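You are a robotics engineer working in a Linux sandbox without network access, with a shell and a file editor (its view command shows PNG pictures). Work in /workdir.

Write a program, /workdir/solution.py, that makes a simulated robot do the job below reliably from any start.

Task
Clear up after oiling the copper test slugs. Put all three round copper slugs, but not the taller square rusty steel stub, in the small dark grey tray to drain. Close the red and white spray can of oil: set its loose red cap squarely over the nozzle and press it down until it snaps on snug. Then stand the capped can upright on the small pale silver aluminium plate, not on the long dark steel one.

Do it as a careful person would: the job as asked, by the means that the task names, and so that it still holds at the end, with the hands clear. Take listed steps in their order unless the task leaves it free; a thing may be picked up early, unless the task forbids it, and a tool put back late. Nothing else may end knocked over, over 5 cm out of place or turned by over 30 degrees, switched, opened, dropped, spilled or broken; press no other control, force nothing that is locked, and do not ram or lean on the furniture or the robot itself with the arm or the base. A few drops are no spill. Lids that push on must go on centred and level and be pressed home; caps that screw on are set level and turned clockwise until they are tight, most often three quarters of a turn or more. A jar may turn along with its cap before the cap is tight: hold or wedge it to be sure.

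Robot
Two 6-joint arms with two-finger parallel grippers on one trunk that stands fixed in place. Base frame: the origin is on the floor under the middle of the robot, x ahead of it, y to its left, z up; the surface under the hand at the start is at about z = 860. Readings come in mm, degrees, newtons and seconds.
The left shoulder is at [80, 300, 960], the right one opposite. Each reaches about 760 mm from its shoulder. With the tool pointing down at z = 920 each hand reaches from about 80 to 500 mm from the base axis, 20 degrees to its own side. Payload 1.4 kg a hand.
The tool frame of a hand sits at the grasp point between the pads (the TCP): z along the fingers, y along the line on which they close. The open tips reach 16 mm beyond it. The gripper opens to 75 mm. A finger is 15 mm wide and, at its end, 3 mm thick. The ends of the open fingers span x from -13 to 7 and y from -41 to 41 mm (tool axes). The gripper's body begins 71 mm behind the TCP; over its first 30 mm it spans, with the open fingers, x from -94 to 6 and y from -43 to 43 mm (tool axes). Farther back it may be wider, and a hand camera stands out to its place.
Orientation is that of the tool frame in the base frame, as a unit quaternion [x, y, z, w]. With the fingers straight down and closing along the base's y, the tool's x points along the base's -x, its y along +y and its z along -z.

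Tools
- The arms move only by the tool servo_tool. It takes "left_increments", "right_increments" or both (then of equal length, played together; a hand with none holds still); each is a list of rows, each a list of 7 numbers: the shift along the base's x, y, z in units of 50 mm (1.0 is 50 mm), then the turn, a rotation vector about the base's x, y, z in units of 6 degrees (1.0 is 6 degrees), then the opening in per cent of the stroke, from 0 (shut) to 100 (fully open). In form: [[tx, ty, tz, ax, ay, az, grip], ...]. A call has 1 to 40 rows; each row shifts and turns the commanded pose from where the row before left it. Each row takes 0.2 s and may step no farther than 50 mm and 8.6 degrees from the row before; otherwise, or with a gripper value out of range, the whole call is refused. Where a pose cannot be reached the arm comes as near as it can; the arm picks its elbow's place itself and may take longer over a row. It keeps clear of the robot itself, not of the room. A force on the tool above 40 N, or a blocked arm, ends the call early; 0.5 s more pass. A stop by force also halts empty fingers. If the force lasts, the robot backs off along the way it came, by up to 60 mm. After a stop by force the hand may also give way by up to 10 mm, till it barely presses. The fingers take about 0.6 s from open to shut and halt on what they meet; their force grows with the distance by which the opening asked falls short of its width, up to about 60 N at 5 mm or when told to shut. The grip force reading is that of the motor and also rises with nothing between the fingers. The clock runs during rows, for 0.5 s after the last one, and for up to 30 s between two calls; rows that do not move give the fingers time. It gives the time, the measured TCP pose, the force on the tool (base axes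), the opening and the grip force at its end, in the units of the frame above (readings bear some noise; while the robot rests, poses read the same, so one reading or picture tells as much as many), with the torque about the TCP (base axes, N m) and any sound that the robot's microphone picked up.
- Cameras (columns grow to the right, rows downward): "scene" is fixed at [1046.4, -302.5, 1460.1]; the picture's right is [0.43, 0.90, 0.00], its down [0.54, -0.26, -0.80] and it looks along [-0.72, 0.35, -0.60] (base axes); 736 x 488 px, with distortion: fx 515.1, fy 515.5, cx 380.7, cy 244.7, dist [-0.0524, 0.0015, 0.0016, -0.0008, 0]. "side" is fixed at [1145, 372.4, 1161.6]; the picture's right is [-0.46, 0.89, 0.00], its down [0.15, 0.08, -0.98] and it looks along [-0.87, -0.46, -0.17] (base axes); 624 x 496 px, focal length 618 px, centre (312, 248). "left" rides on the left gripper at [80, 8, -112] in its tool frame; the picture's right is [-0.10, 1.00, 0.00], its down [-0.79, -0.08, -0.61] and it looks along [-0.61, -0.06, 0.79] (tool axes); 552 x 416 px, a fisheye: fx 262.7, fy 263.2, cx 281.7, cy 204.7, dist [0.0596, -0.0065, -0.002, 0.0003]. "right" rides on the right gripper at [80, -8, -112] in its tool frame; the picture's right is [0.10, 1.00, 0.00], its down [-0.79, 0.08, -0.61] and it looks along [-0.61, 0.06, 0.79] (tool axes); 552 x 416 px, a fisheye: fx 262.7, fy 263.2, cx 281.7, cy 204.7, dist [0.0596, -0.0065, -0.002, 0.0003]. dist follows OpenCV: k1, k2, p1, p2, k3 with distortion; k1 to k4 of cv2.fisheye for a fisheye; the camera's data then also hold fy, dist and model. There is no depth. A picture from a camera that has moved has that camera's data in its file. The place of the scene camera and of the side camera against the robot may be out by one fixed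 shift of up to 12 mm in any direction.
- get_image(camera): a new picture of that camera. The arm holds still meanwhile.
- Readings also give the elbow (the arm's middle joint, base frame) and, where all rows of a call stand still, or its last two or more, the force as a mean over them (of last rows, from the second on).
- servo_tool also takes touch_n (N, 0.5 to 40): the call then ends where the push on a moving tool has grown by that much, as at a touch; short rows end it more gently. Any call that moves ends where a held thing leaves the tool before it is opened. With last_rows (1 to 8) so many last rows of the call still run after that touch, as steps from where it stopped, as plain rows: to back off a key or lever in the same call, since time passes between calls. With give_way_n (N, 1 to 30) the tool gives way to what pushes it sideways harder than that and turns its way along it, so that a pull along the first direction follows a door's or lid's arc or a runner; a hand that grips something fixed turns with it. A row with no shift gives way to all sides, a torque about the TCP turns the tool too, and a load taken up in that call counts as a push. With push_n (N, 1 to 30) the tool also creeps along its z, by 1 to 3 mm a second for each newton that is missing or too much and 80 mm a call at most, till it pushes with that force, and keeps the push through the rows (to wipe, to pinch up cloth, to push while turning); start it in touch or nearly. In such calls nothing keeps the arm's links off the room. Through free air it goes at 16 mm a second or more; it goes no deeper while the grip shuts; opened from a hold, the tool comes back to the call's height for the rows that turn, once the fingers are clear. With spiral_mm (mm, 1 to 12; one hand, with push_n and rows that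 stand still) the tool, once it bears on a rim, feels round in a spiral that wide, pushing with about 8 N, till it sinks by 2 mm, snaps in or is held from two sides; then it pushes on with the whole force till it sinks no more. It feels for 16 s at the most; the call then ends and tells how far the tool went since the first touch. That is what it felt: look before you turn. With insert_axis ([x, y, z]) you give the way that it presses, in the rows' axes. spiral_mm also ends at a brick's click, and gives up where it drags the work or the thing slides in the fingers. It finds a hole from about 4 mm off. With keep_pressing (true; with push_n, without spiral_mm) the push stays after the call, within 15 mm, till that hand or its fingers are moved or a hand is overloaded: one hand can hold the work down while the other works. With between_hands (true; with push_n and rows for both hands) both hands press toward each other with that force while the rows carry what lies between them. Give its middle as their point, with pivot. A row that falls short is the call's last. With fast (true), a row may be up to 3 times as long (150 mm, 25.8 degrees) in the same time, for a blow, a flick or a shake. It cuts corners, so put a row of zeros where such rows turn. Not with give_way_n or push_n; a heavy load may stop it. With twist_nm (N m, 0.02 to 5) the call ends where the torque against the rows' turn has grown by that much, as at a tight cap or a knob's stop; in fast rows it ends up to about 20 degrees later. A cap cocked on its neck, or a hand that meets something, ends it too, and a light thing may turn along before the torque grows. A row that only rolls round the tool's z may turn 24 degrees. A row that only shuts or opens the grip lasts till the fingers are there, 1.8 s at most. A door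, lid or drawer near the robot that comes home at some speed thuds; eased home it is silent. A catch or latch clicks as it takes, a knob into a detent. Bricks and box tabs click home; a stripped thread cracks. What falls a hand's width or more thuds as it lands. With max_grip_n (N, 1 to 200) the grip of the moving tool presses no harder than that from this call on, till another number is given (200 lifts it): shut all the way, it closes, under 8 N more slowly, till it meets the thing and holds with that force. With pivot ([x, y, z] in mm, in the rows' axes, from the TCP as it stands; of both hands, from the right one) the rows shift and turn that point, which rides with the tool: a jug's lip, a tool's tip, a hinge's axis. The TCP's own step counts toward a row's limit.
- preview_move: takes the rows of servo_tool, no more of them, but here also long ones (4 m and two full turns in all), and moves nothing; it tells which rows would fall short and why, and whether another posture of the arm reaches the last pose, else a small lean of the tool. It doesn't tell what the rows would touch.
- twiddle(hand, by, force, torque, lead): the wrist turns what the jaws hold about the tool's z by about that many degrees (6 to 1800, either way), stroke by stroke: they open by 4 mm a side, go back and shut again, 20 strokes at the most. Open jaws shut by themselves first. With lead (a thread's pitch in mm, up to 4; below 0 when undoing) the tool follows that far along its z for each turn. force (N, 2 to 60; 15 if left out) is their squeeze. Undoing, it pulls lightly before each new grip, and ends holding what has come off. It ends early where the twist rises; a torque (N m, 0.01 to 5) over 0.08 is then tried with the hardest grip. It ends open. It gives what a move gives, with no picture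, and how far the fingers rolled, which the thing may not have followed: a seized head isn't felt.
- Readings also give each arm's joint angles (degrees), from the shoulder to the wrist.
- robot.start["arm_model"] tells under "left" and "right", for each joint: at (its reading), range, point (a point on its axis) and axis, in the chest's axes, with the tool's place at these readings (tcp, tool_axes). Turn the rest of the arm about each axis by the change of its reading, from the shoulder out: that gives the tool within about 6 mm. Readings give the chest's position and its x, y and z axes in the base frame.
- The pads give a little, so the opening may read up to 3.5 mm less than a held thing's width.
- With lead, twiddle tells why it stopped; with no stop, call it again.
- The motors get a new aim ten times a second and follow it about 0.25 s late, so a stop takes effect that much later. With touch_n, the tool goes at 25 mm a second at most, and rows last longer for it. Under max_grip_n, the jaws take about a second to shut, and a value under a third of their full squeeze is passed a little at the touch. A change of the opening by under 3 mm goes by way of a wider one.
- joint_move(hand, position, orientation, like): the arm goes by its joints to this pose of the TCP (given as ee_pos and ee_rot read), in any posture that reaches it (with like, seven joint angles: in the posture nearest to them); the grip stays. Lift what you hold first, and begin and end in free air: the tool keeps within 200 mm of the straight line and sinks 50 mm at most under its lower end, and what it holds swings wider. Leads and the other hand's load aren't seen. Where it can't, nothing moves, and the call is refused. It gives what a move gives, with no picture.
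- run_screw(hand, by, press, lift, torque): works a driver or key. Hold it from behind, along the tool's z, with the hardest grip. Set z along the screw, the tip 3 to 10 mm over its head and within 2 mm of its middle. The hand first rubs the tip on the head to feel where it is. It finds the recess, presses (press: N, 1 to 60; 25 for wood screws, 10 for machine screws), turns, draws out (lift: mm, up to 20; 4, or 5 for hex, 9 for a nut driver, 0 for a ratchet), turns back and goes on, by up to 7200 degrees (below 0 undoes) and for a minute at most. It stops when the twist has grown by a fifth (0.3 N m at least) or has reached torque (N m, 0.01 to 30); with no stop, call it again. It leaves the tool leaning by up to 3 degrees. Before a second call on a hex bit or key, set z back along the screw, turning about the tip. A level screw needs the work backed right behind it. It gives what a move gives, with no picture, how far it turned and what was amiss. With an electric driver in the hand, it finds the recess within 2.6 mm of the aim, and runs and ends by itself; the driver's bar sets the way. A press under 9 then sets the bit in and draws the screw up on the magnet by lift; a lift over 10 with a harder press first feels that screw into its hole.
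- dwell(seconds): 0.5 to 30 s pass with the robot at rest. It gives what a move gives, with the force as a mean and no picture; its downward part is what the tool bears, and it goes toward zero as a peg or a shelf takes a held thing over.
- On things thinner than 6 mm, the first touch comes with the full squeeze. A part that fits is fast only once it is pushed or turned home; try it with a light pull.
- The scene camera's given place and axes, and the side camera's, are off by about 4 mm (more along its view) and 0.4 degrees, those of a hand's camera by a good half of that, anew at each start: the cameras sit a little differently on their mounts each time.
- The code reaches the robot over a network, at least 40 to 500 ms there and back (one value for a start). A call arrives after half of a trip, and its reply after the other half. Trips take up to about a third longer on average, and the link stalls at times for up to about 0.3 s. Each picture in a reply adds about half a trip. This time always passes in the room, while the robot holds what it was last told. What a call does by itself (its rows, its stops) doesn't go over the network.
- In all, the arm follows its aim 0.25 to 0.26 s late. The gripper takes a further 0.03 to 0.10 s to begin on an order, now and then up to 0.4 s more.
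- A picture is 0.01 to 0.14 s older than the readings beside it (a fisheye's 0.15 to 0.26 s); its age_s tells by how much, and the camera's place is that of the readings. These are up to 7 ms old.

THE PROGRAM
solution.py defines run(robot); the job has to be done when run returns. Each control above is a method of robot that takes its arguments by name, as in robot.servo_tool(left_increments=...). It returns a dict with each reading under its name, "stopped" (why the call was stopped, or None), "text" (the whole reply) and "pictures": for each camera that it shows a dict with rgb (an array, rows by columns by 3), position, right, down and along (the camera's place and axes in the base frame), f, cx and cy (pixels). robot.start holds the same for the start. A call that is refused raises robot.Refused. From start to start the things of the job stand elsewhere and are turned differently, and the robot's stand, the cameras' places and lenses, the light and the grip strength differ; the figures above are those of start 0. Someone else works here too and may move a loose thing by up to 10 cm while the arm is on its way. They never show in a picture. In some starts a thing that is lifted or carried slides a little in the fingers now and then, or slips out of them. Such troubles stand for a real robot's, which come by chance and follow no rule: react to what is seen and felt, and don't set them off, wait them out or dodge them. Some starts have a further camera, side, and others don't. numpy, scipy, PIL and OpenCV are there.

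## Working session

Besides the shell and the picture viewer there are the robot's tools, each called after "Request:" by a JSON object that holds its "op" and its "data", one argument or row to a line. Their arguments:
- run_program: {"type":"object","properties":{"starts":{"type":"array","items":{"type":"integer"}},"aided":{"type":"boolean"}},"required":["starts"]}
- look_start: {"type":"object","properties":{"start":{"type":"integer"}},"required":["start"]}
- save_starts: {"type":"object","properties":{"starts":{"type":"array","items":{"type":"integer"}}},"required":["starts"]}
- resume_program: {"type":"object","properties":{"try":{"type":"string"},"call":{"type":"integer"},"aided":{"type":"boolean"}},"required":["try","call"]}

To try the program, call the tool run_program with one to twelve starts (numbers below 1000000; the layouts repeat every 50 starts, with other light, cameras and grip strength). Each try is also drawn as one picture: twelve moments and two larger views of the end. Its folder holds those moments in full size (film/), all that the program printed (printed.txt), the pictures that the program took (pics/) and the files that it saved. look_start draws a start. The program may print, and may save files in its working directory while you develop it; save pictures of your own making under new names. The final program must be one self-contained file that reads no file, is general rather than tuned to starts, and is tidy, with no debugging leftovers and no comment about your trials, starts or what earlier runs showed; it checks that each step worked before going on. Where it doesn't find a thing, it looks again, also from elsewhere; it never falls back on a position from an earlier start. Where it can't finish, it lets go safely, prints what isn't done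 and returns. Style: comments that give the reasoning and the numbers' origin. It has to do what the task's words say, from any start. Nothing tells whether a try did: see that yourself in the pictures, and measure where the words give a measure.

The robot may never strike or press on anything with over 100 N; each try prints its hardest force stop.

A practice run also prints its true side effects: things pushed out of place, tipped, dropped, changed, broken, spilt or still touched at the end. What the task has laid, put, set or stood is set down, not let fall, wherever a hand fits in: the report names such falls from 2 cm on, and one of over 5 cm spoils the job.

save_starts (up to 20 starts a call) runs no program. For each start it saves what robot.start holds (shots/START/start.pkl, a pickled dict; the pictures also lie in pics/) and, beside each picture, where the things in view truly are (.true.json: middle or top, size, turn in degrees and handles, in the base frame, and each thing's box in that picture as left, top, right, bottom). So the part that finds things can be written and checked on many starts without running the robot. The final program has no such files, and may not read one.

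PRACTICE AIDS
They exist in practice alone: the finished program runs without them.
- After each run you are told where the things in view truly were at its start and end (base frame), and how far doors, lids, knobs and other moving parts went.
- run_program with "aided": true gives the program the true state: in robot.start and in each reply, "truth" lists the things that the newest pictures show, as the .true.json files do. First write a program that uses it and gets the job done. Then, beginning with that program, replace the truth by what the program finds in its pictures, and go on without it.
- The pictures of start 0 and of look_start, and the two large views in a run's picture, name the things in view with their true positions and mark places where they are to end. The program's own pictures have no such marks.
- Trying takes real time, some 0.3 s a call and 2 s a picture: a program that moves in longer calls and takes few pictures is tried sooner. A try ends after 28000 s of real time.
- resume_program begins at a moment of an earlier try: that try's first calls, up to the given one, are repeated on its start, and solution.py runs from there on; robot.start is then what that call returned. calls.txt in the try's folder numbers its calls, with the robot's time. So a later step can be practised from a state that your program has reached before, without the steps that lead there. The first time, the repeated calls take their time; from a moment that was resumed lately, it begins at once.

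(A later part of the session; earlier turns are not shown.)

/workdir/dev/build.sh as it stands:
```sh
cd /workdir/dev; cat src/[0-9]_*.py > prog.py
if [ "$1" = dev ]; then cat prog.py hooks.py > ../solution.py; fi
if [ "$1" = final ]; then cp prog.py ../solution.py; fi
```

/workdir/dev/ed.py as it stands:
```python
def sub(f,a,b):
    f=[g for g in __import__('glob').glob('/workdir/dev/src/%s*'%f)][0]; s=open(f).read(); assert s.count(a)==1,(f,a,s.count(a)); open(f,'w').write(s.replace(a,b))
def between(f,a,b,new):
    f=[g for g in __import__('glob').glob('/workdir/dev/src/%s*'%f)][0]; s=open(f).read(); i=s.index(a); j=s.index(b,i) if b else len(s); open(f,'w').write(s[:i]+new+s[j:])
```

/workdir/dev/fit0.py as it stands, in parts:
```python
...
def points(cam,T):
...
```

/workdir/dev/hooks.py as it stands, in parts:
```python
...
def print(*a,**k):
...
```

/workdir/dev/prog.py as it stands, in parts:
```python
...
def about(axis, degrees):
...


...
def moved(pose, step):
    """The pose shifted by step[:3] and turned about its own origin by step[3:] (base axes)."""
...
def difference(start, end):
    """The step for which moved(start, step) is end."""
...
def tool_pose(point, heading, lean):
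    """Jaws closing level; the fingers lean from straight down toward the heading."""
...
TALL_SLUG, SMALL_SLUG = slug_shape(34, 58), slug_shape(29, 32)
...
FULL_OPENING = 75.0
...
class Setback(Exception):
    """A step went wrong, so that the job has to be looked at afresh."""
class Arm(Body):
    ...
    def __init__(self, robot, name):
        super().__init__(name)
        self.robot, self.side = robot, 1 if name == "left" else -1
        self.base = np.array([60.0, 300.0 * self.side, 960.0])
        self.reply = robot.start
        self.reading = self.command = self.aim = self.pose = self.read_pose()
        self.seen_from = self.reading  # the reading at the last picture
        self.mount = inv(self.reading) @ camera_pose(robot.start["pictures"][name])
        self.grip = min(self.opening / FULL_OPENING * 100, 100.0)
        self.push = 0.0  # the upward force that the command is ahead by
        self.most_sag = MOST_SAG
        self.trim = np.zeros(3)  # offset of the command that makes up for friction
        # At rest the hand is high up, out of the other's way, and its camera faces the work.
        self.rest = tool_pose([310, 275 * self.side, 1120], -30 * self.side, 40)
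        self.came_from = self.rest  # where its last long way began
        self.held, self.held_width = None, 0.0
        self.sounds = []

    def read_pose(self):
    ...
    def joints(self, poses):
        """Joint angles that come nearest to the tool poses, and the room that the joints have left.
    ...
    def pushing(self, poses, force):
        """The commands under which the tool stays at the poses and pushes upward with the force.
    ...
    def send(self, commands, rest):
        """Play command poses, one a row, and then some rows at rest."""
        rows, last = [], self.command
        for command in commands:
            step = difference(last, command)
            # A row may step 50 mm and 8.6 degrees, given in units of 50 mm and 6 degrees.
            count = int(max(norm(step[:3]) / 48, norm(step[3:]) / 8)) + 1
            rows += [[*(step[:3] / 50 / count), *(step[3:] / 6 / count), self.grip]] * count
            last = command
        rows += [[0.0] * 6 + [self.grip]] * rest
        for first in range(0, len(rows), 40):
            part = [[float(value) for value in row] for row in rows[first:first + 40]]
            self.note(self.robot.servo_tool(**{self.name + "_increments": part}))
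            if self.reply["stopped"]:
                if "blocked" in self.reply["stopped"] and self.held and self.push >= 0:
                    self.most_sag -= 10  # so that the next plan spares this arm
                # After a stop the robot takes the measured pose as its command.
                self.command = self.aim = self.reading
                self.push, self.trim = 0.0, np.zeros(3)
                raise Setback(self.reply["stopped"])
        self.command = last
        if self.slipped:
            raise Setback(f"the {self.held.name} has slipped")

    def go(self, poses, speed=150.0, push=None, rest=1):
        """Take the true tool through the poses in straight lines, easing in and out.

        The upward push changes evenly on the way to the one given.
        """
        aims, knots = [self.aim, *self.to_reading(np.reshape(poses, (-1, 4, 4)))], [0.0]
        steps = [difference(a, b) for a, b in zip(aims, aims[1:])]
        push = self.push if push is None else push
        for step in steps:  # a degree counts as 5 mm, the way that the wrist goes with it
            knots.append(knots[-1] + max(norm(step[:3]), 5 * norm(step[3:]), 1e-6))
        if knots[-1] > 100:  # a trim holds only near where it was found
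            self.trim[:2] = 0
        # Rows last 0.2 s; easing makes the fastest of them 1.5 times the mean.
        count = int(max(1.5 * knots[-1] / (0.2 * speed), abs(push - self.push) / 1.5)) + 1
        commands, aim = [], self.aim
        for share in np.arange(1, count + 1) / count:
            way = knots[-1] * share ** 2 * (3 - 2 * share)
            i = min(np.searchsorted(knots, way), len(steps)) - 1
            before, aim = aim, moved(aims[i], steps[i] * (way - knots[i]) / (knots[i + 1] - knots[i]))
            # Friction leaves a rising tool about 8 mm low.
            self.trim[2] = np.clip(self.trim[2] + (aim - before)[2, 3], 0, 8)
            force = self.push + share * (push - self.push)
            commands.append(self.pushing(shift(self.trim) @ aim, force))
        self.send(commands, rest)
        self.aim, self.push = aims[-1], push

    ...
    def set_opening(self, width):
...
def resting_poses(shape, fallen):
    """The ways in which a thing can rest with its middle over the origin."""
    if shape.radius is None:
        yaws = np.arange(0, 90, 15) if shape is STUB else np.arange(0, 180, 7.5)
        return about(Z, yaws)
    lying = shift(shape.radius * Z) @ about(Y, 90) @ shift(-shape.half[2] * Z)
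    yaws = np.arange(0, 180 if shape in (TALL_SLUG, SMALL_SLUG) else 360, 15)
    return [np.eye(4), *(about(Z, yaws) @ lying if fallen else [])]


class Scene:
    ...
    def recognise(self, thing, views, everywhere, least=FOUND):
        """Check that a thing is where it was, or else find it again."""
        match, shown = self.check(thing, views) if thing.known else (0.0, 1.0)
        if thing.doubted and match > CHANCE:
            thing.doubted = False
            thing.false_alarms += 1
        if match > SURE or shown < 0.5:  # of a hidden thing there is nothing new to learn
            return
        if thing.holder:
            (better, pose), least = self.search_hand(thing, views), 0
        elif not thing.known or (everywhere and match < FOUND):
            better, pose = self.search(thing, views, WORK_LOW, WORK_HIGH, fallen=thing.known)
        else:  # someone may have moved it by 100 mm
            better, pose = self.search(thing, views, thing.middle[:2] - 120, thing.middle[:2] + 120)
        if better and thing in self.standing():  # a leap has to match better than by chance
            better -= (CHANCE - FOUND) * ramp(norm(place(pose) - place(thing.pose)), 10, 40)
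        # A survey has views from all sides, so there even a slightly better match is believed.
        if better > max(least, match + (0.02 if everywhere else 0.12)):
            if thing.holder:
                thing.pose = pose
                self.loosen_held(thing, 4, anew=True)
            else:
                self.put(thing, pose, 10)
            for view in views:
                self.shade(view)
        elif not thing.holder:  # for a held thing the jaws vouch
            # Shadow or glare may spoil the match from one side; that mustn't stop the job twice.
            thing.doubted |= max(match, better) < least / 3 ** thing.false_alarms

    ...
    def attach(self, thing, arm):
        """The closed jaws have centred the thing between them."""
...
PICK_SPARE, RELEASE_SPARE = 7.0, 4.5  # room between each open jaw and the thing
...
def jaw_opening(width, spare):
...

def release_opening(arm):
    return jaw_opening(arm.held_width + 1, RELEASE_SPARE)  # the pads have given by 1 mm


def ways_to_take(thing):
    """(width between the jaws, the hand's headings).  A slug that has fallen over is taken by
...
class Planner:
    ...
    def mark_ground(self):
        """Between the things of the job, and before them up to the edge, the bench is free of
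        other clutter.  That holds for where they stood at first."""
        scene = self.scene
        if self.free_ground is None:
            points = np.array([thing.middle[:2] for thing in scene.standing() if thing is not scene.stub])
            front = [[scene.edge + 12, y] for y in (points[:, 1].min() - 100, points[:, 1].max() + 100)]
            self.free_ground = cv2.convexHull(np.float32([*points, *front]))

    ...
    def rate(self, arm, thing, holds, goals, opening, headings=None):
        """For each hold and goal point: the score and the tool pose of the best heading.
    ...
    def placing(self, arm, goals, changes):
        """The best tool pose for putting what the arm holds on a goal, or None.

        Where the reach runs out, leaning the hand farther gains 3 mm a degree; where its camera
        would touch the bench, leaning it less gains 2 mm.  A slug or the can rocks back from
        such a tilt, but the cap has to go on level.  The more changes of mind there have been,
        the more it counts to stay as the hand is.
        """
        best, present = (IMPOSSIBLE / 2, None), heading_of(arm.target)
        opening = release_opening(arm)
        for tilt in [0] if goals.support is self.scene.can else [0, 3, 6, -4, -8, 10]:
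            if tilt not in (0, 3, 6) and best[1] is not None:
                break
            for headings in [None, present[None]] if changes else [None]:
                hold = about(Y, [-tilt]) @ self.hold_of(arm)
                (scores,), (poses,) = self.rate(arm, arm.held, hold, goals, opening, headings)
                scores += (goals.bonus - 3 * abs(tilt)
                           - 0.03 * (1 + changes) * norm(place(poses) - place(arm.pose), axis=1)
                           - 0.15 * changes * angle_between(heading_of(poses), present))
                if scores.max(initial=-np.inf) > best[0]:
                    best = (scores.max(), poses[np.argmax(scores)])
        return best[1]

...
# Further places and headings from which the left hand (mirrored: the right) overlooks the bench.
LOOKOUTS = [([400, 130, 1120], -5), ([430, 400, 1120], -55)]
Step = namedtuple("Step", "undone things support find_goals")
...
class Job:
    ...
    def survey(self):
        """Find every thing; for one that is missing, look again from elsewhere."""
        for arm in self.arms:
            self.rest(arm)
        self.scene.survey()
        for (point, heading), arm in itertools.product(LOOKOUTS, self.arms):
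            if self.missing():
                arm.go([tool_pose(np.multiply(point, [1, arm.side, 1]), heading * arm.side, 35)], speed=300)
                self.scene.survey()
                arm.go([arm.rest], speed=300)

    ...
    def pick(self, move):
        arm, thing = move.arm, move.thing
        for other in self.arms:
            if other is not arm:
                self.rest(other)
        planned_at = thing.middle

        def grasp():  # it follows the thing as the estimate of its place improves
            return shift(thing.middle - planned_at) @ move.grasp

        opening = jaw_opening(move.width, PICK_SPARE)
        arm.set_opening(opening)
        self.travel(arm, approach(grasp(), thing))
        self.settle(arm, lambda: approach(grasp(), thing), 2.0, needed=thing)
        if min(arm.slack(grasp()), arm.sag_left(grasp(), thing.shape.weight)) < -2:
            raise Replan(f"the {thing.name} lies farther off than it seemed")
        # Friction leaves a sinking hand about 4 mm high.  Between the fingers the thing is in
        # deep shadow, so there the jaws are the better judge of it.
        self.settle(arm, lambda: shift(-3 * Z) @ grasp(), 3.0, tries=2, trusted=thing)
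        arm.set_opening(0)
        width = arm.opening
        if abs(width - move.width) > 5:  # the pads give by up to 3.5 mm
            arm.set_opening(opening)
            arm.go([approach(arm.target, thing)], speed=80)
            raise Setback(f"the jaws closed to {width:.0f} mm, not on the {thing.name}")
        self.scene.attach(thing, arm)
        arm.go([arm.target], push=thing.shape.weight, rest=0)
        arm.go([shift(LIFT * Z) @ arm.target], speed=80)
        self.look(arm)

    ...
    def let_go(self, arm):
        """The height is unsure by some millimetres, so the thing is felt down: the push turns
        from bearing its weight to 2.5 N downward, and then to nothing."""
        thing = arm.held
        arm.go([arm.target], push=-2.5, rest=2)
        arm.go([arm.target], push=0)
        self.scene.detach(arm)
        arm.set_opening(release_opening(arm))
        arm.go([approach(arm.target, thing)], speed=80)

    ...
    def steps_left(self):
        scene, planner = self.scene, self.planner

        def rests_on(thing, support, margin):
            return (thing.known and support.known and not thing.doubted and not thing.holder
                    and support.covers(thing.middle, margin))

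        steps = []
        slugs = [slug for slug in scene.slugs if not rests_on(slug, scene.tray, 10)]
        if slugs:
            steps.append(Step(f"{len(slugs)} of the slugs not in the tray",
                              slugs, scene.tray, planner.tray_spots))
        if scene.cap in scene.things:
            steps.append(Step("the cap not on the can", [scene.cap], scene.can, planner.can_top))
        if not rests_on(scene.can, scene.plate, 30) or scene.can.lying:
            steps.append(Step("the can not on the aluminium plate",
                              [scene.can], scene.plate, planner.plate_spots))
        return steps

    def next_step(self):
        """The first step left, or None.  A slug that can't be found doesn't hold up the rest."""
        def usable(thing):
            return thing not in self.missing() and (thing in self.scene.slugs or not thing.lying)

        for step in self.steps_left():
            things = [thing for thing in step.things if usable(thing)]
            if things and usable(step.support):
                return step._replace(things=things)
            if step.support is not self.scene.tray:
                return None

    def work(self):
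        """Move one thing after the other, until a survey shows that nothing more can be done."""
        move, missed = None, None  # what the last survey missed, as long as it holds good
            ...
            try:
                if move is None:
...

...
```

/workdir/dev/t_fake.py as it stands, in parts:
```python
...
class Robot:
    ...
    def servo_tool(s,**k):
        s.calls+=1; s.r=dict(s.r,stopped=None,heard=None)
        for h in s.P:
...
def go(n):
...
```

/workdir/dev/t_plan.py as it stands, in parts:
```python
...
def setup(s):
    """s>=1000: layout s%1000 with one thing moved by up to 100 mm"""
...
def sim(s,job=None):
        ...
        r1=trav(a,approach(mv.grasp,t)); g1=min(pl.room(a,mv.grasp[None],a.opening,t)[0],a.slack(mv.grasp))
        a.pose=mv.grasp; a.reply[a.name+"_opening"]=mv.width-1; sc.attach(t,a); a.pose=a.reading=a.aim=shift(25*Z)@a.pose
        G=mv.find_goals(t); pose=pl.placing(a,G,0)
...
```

View /workdir/view/a.png

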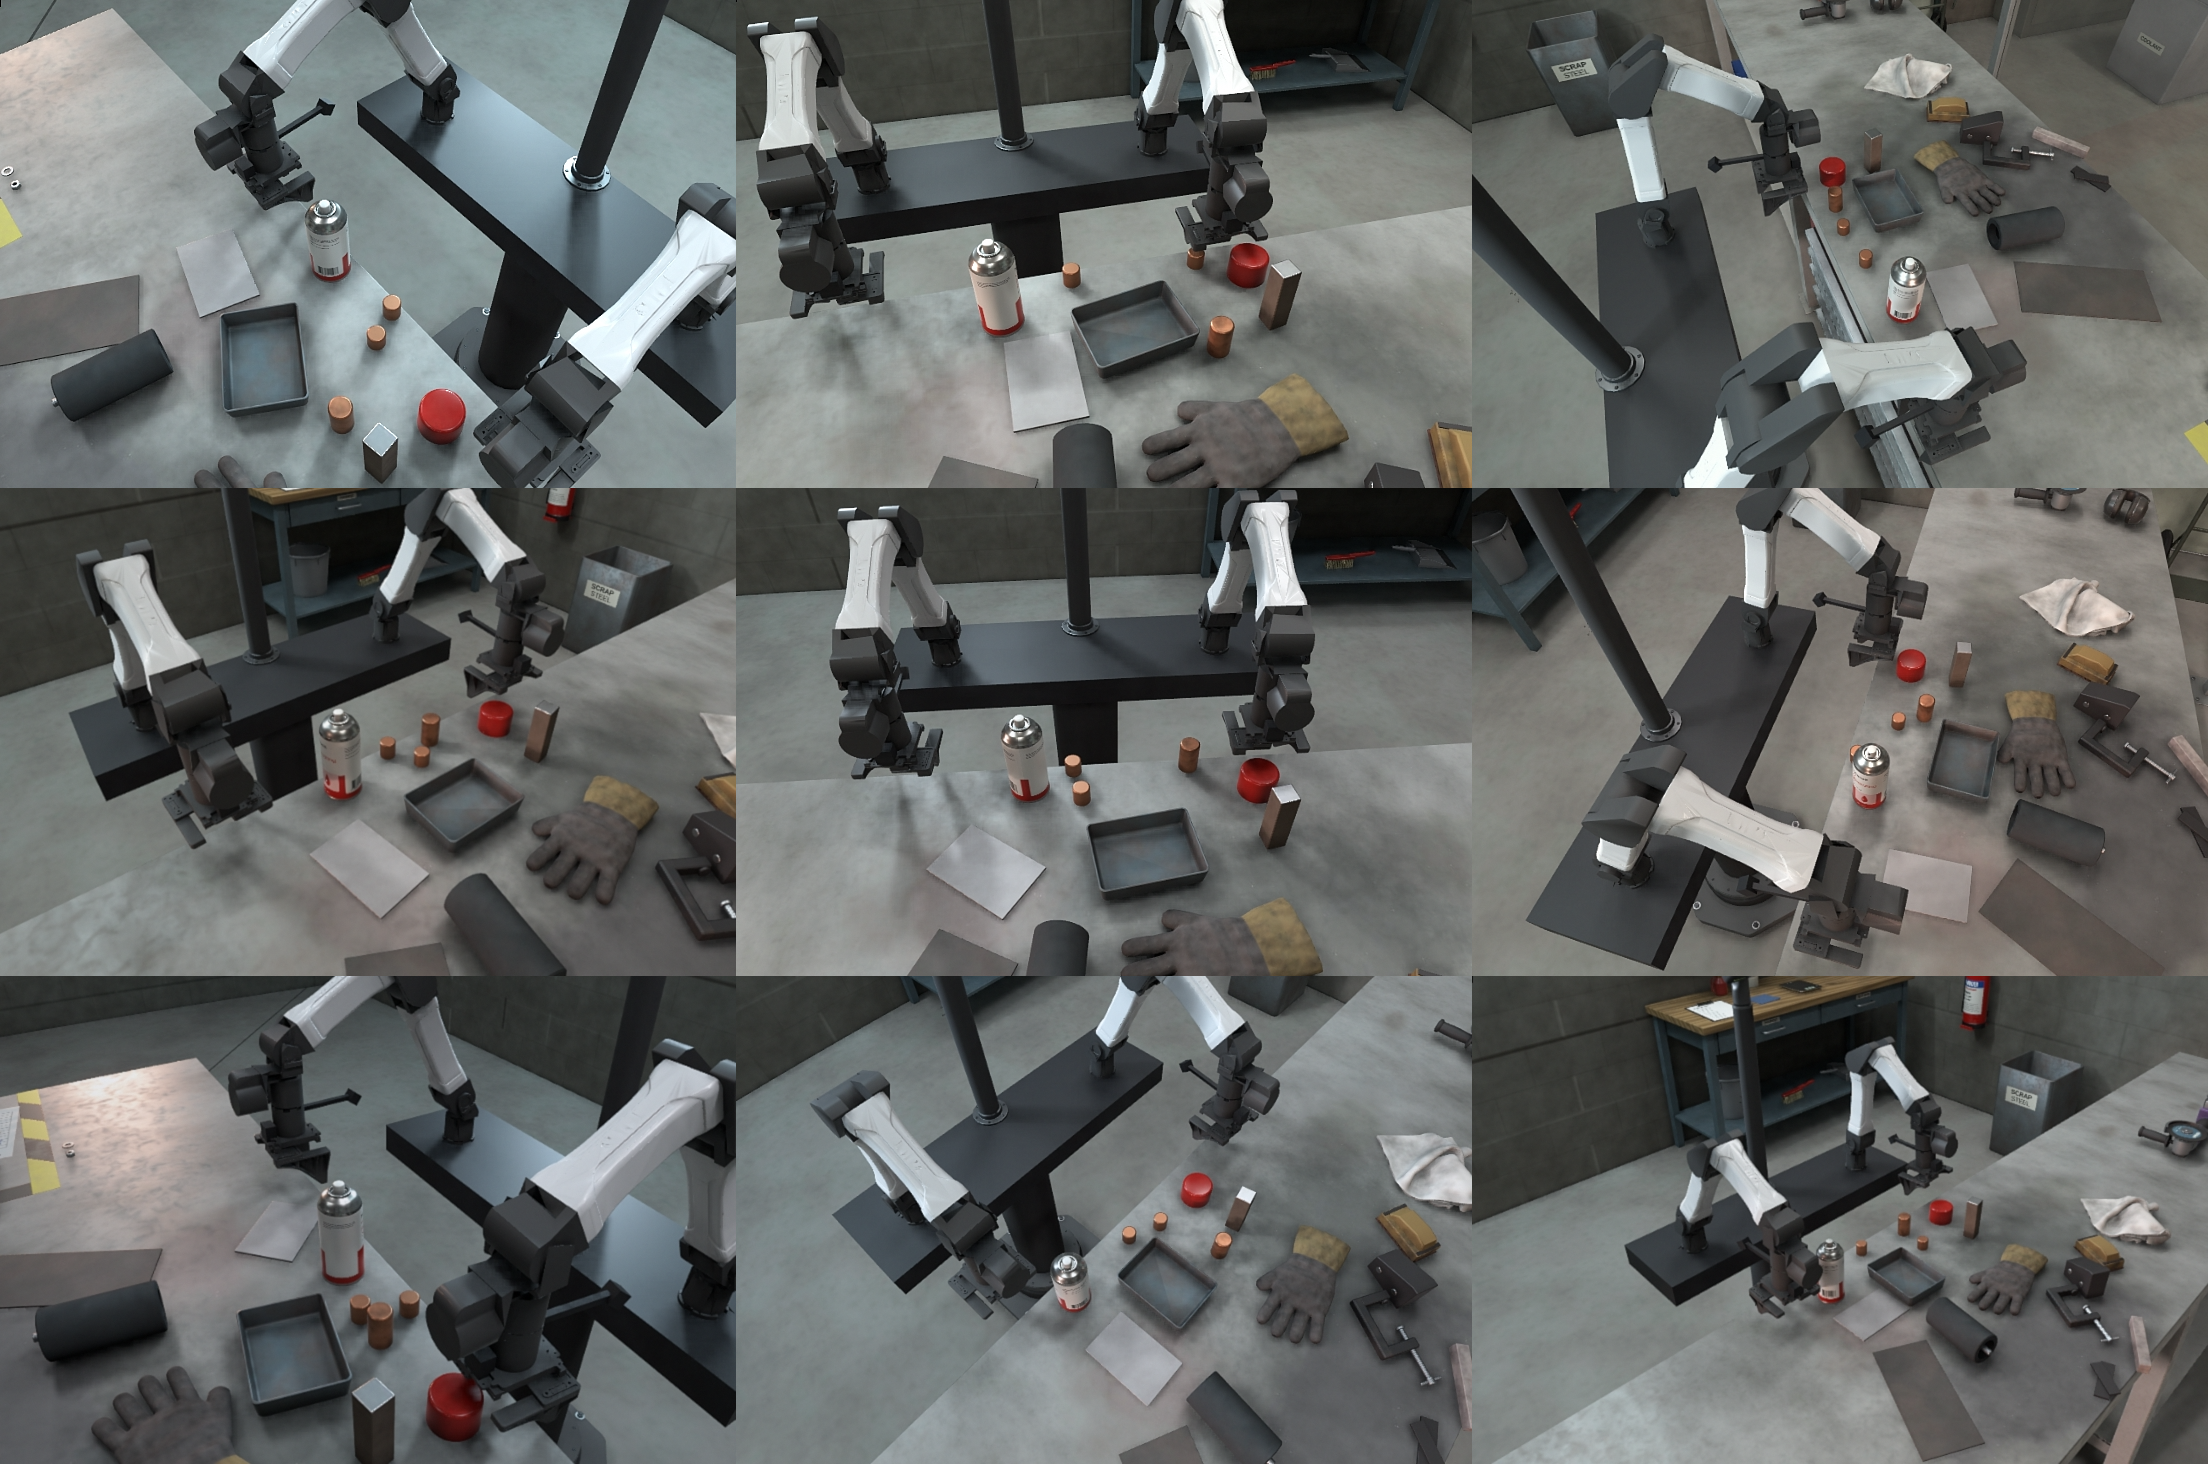

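```bash
cd /workdir/dev; export OMP_NUM_THREADS=1 OPENBLAS_NUM_THREADS=1; python - <<'E'
from ed import *
between('2','''            if self.reply["stopped"]:''','    def go(self','''            stopped = self.reply["stopped"]
            if stopped:
                if "blocked" in stopped and self.held and self.push >= 0:
                    self.most_sag -= 10  # so that the next plan spares this arm
                # After a stop the robot takes the measured pose as its command.
                self.break_off(stopped, self.reading, 0.0)
            if "out of reach" in self.reply["text"]:  # a row that falls short is the call's last
                self.break_off(f"the {self.name} arm has reached its limit",
                               self.pushing(self.reading, self.push), self.push)
        self.command = last
        if self.slipped:  # rid of the weight, the hand has sprung up
            self.break_off(f"the {self.held.name} has slipped", last, 0.0)

    def break_off(self, why, command, push):
        """Whatever follows starts from where the tool is, not from where it was sent."""
        self.aim, self.command, self.push, self.trim = self.reading, command, push, np.zeros(3)
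        raise Setback(why)

''')
sub('2','''        self.held, self.held_width = None, 0.0
''','''        self.held, self.held_width = None, 0.0
        self.release = FULL_OPENING  # the opening that clears all of what it holds
''')
sub('5','''def release_opening(arm):
    return jaw_opening(arm.held_width + 1, RELEASE_SPARE)  # the pads have given by 1 mm


''','')
sub('5','        opening = release_opening(arm)\n','')
sub('5','self.rate(arm, arm.held, hold, goals, opening, headings)','self.rate(arm, arm.held, hold, goals, arm.release, headings)')
sub('6','arm.set_opening(release_opening(arm))','arm.set_opening(arm.release)')
sub('6','''        self.scene.attach(thing, arm)
''','''        self.scene.attach(thing, arm)
        arm.release = jaw_opening(move.width, RELEASE_SPARE)
''')
sub('6','LOOKOUTS = [([400, 130, 1120], -5), ([430, 400, 1120], -55)]','LOOKOUTS = [([400, 130, 1120], -5), ([400, 390, 1110], -25)]')
sub('6','heading * arm.side, 35)','heading * arm.side, 40)')
sub('5','''            front = [[scene.edge + 12, y] for y in (points[:, 1].min() - 100, points[:, 1].max() + 100)]
''','''            front = [[scene.edge + 12, y] for y in (points[:, 1].min() - 250, points[:, 1].max() + 250)]
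''')
sub('4','fallen=thing.known)','\n                                       fallen=thing.known and thing in self.slugs)')
sub('4','WORK_HIGH, \n','WORK_HIGH,\n')
sub('4','''    yaws = np.arange(0, 180 if shape in (TALL_SLUG, SMALL_SLUG) else 360, 15)
    return [np.eye(4), *(about(Z, yaws) @ lying if fallen else [])]''','''    return [np.eye(4), *(about(Z, np.arange(0, 180, 15)) @ lying if fallen else [])]''')
sub('6','''        if not rests_on(scene.can, scene.plate, 30) or scene.can.lying:''','''        if not rests_on(scene.can, scene.plate, 30):''')
between('6','    def next_step','    def work','''    def next_step(self):
        """The first step left, or None.  A slug that can't be found doesn't hold up the rest;
        a can that can't be found might lie in the way of anything."""
        missing = self.missing()
        for step in self.steps_left():
            things = [thing for thing in step.things if thing not in missing]
            if things and step.support not in missing and self.scene.can not in missing:
                return step._replace(things=things)
            if step.support is not self.scene.tray:
                break
        return None

''')
E
sh build.sh; sed -i 's/sc.attach(t,a); a.pose=a.reading=a.aim/sc.attach(t,a); a.release=jaw_opening(mv.width,RELEASE_SPARE); a.pose=a.reading=a.aim/' t_plan.py; sed -i "s/stopped=None,heard=None/stopped=None,heard=None,text=''/" t_fake.py; python t_pk.py 019_start54 2 & python - <<'E'
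from t_plan import *
job=setup(0); a=job.arms[0]
for p,h in LOOKOUTS:
    g=tool_pose(p,h,40); P=moved(a.rest,np.outer(np.linspace(0,1,9),difference(a.rest,g))); print(p,h,a.joints(P)[1].round(),a.joints(g)[0].round())
E
wait
```

```text
[400, 130, 1120] -5 [24. 31. 36. 40. 42. 43. 42. 40. 37.] [-32.   5.  59.  79. -17. -21.]
[400, 390, 1110] -25 [24. 25. 25. 25. 25. 25. 25. 24. 24.] [24.  3. 62. 86. 29. 41.]
edge 510.1350823114187 [[522.0, 458.0], [522.0, -488.0], [653.0, -238.0], [708.0, -57.0]]
[array([-10. ,  17.5,   7.1,  -0.9,  -3.2,  -2.7]), array([-10.8,  11.3,  -2.6,   1.1,   0.1,   0.1])]
now -61.88065189254585
[ 557. -320.] bonus -1 right 28 prospects -1 [(18, -1), (9, -1000), (18, -11)]
[ 557. -275.] bonus -1 right 27 prospects -1 [(18, -1), (9, -1000), (18, -11)]
[ 557. -140.] bonus -2 left 27 prospects -39 [(18, -39), (9, -1000), (18, -71)]
[557. -95.] bonus -0 left 29 prospects -56 [(18, -56), (9, -1000), (18, -89)]
[557. -50.] bonus -0 left 28 prospects -26 [(18, -32), (9, -1000), (14, -26)]
[557. 130.] bonus -1 left 25 prospects -21 [(17, -1), (-1000, -1000), (18, -11)]
```

```bash
cd /workdir/dev; ls; wc -l src/*; cat build.sh
```

```text
bench.py
build.sh
c.py
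cols.py
common.py
e1.py
e2.py
e3.py
ed.py
errs.pkl
finger.py
fit0.py
fixedcams.pkl
geo.py
hooks.py
j.py
kin.py
mk.sh
mount.py
probe1.py
probe2.py
probe3.py
probelib.py
prof.py
prog.py
prog_012.py
prog_013.py
prog_014.py
prog_015.py
prog_018.py
prog_019.py
replay.py
s.py
shapes.py
src
src_v1
t1.py
t1003.py
t13.py
t13b.py
t_89.py
t_al.py
t_al2.py
t_bl.py
t_c13.py
t_c30.py
t_detect.py
t_dump.py
t_dump012.py
t_edge.py
t_err.py
t_err2.py
t_fake.py
t_fp.py
t_l4.py
t_lie.py
t_low.py
t_low2.py
t_map.py
t_park.py
t_park2.py
t_pk.py
t_plan.py
t_r5.py
t_rp.py
t_sag.py
t_sh.py
t_sh2.py
t_sl.py
t_slips.py
t_sv.py
t_tilt.py
t_tr.py
t_tray.py
t_tray2.py
t_wb.py
v.py
  247 src/1_geometry.py
  258 src/2_arm.py
  234 src/3_view.py
  329 src/4_scene.py
  367 src/5_planner.py
  317 src/6_job.py
 1752 total
cd /workdir/dev; cat src/[0-9]_*.py > prog.py
if [ "$1" = dev ]; then cat prog.py hooks.py > ../solution.py; fi
if [ "$1" = final ]; then cp prog.py ../solution.py; fi
```

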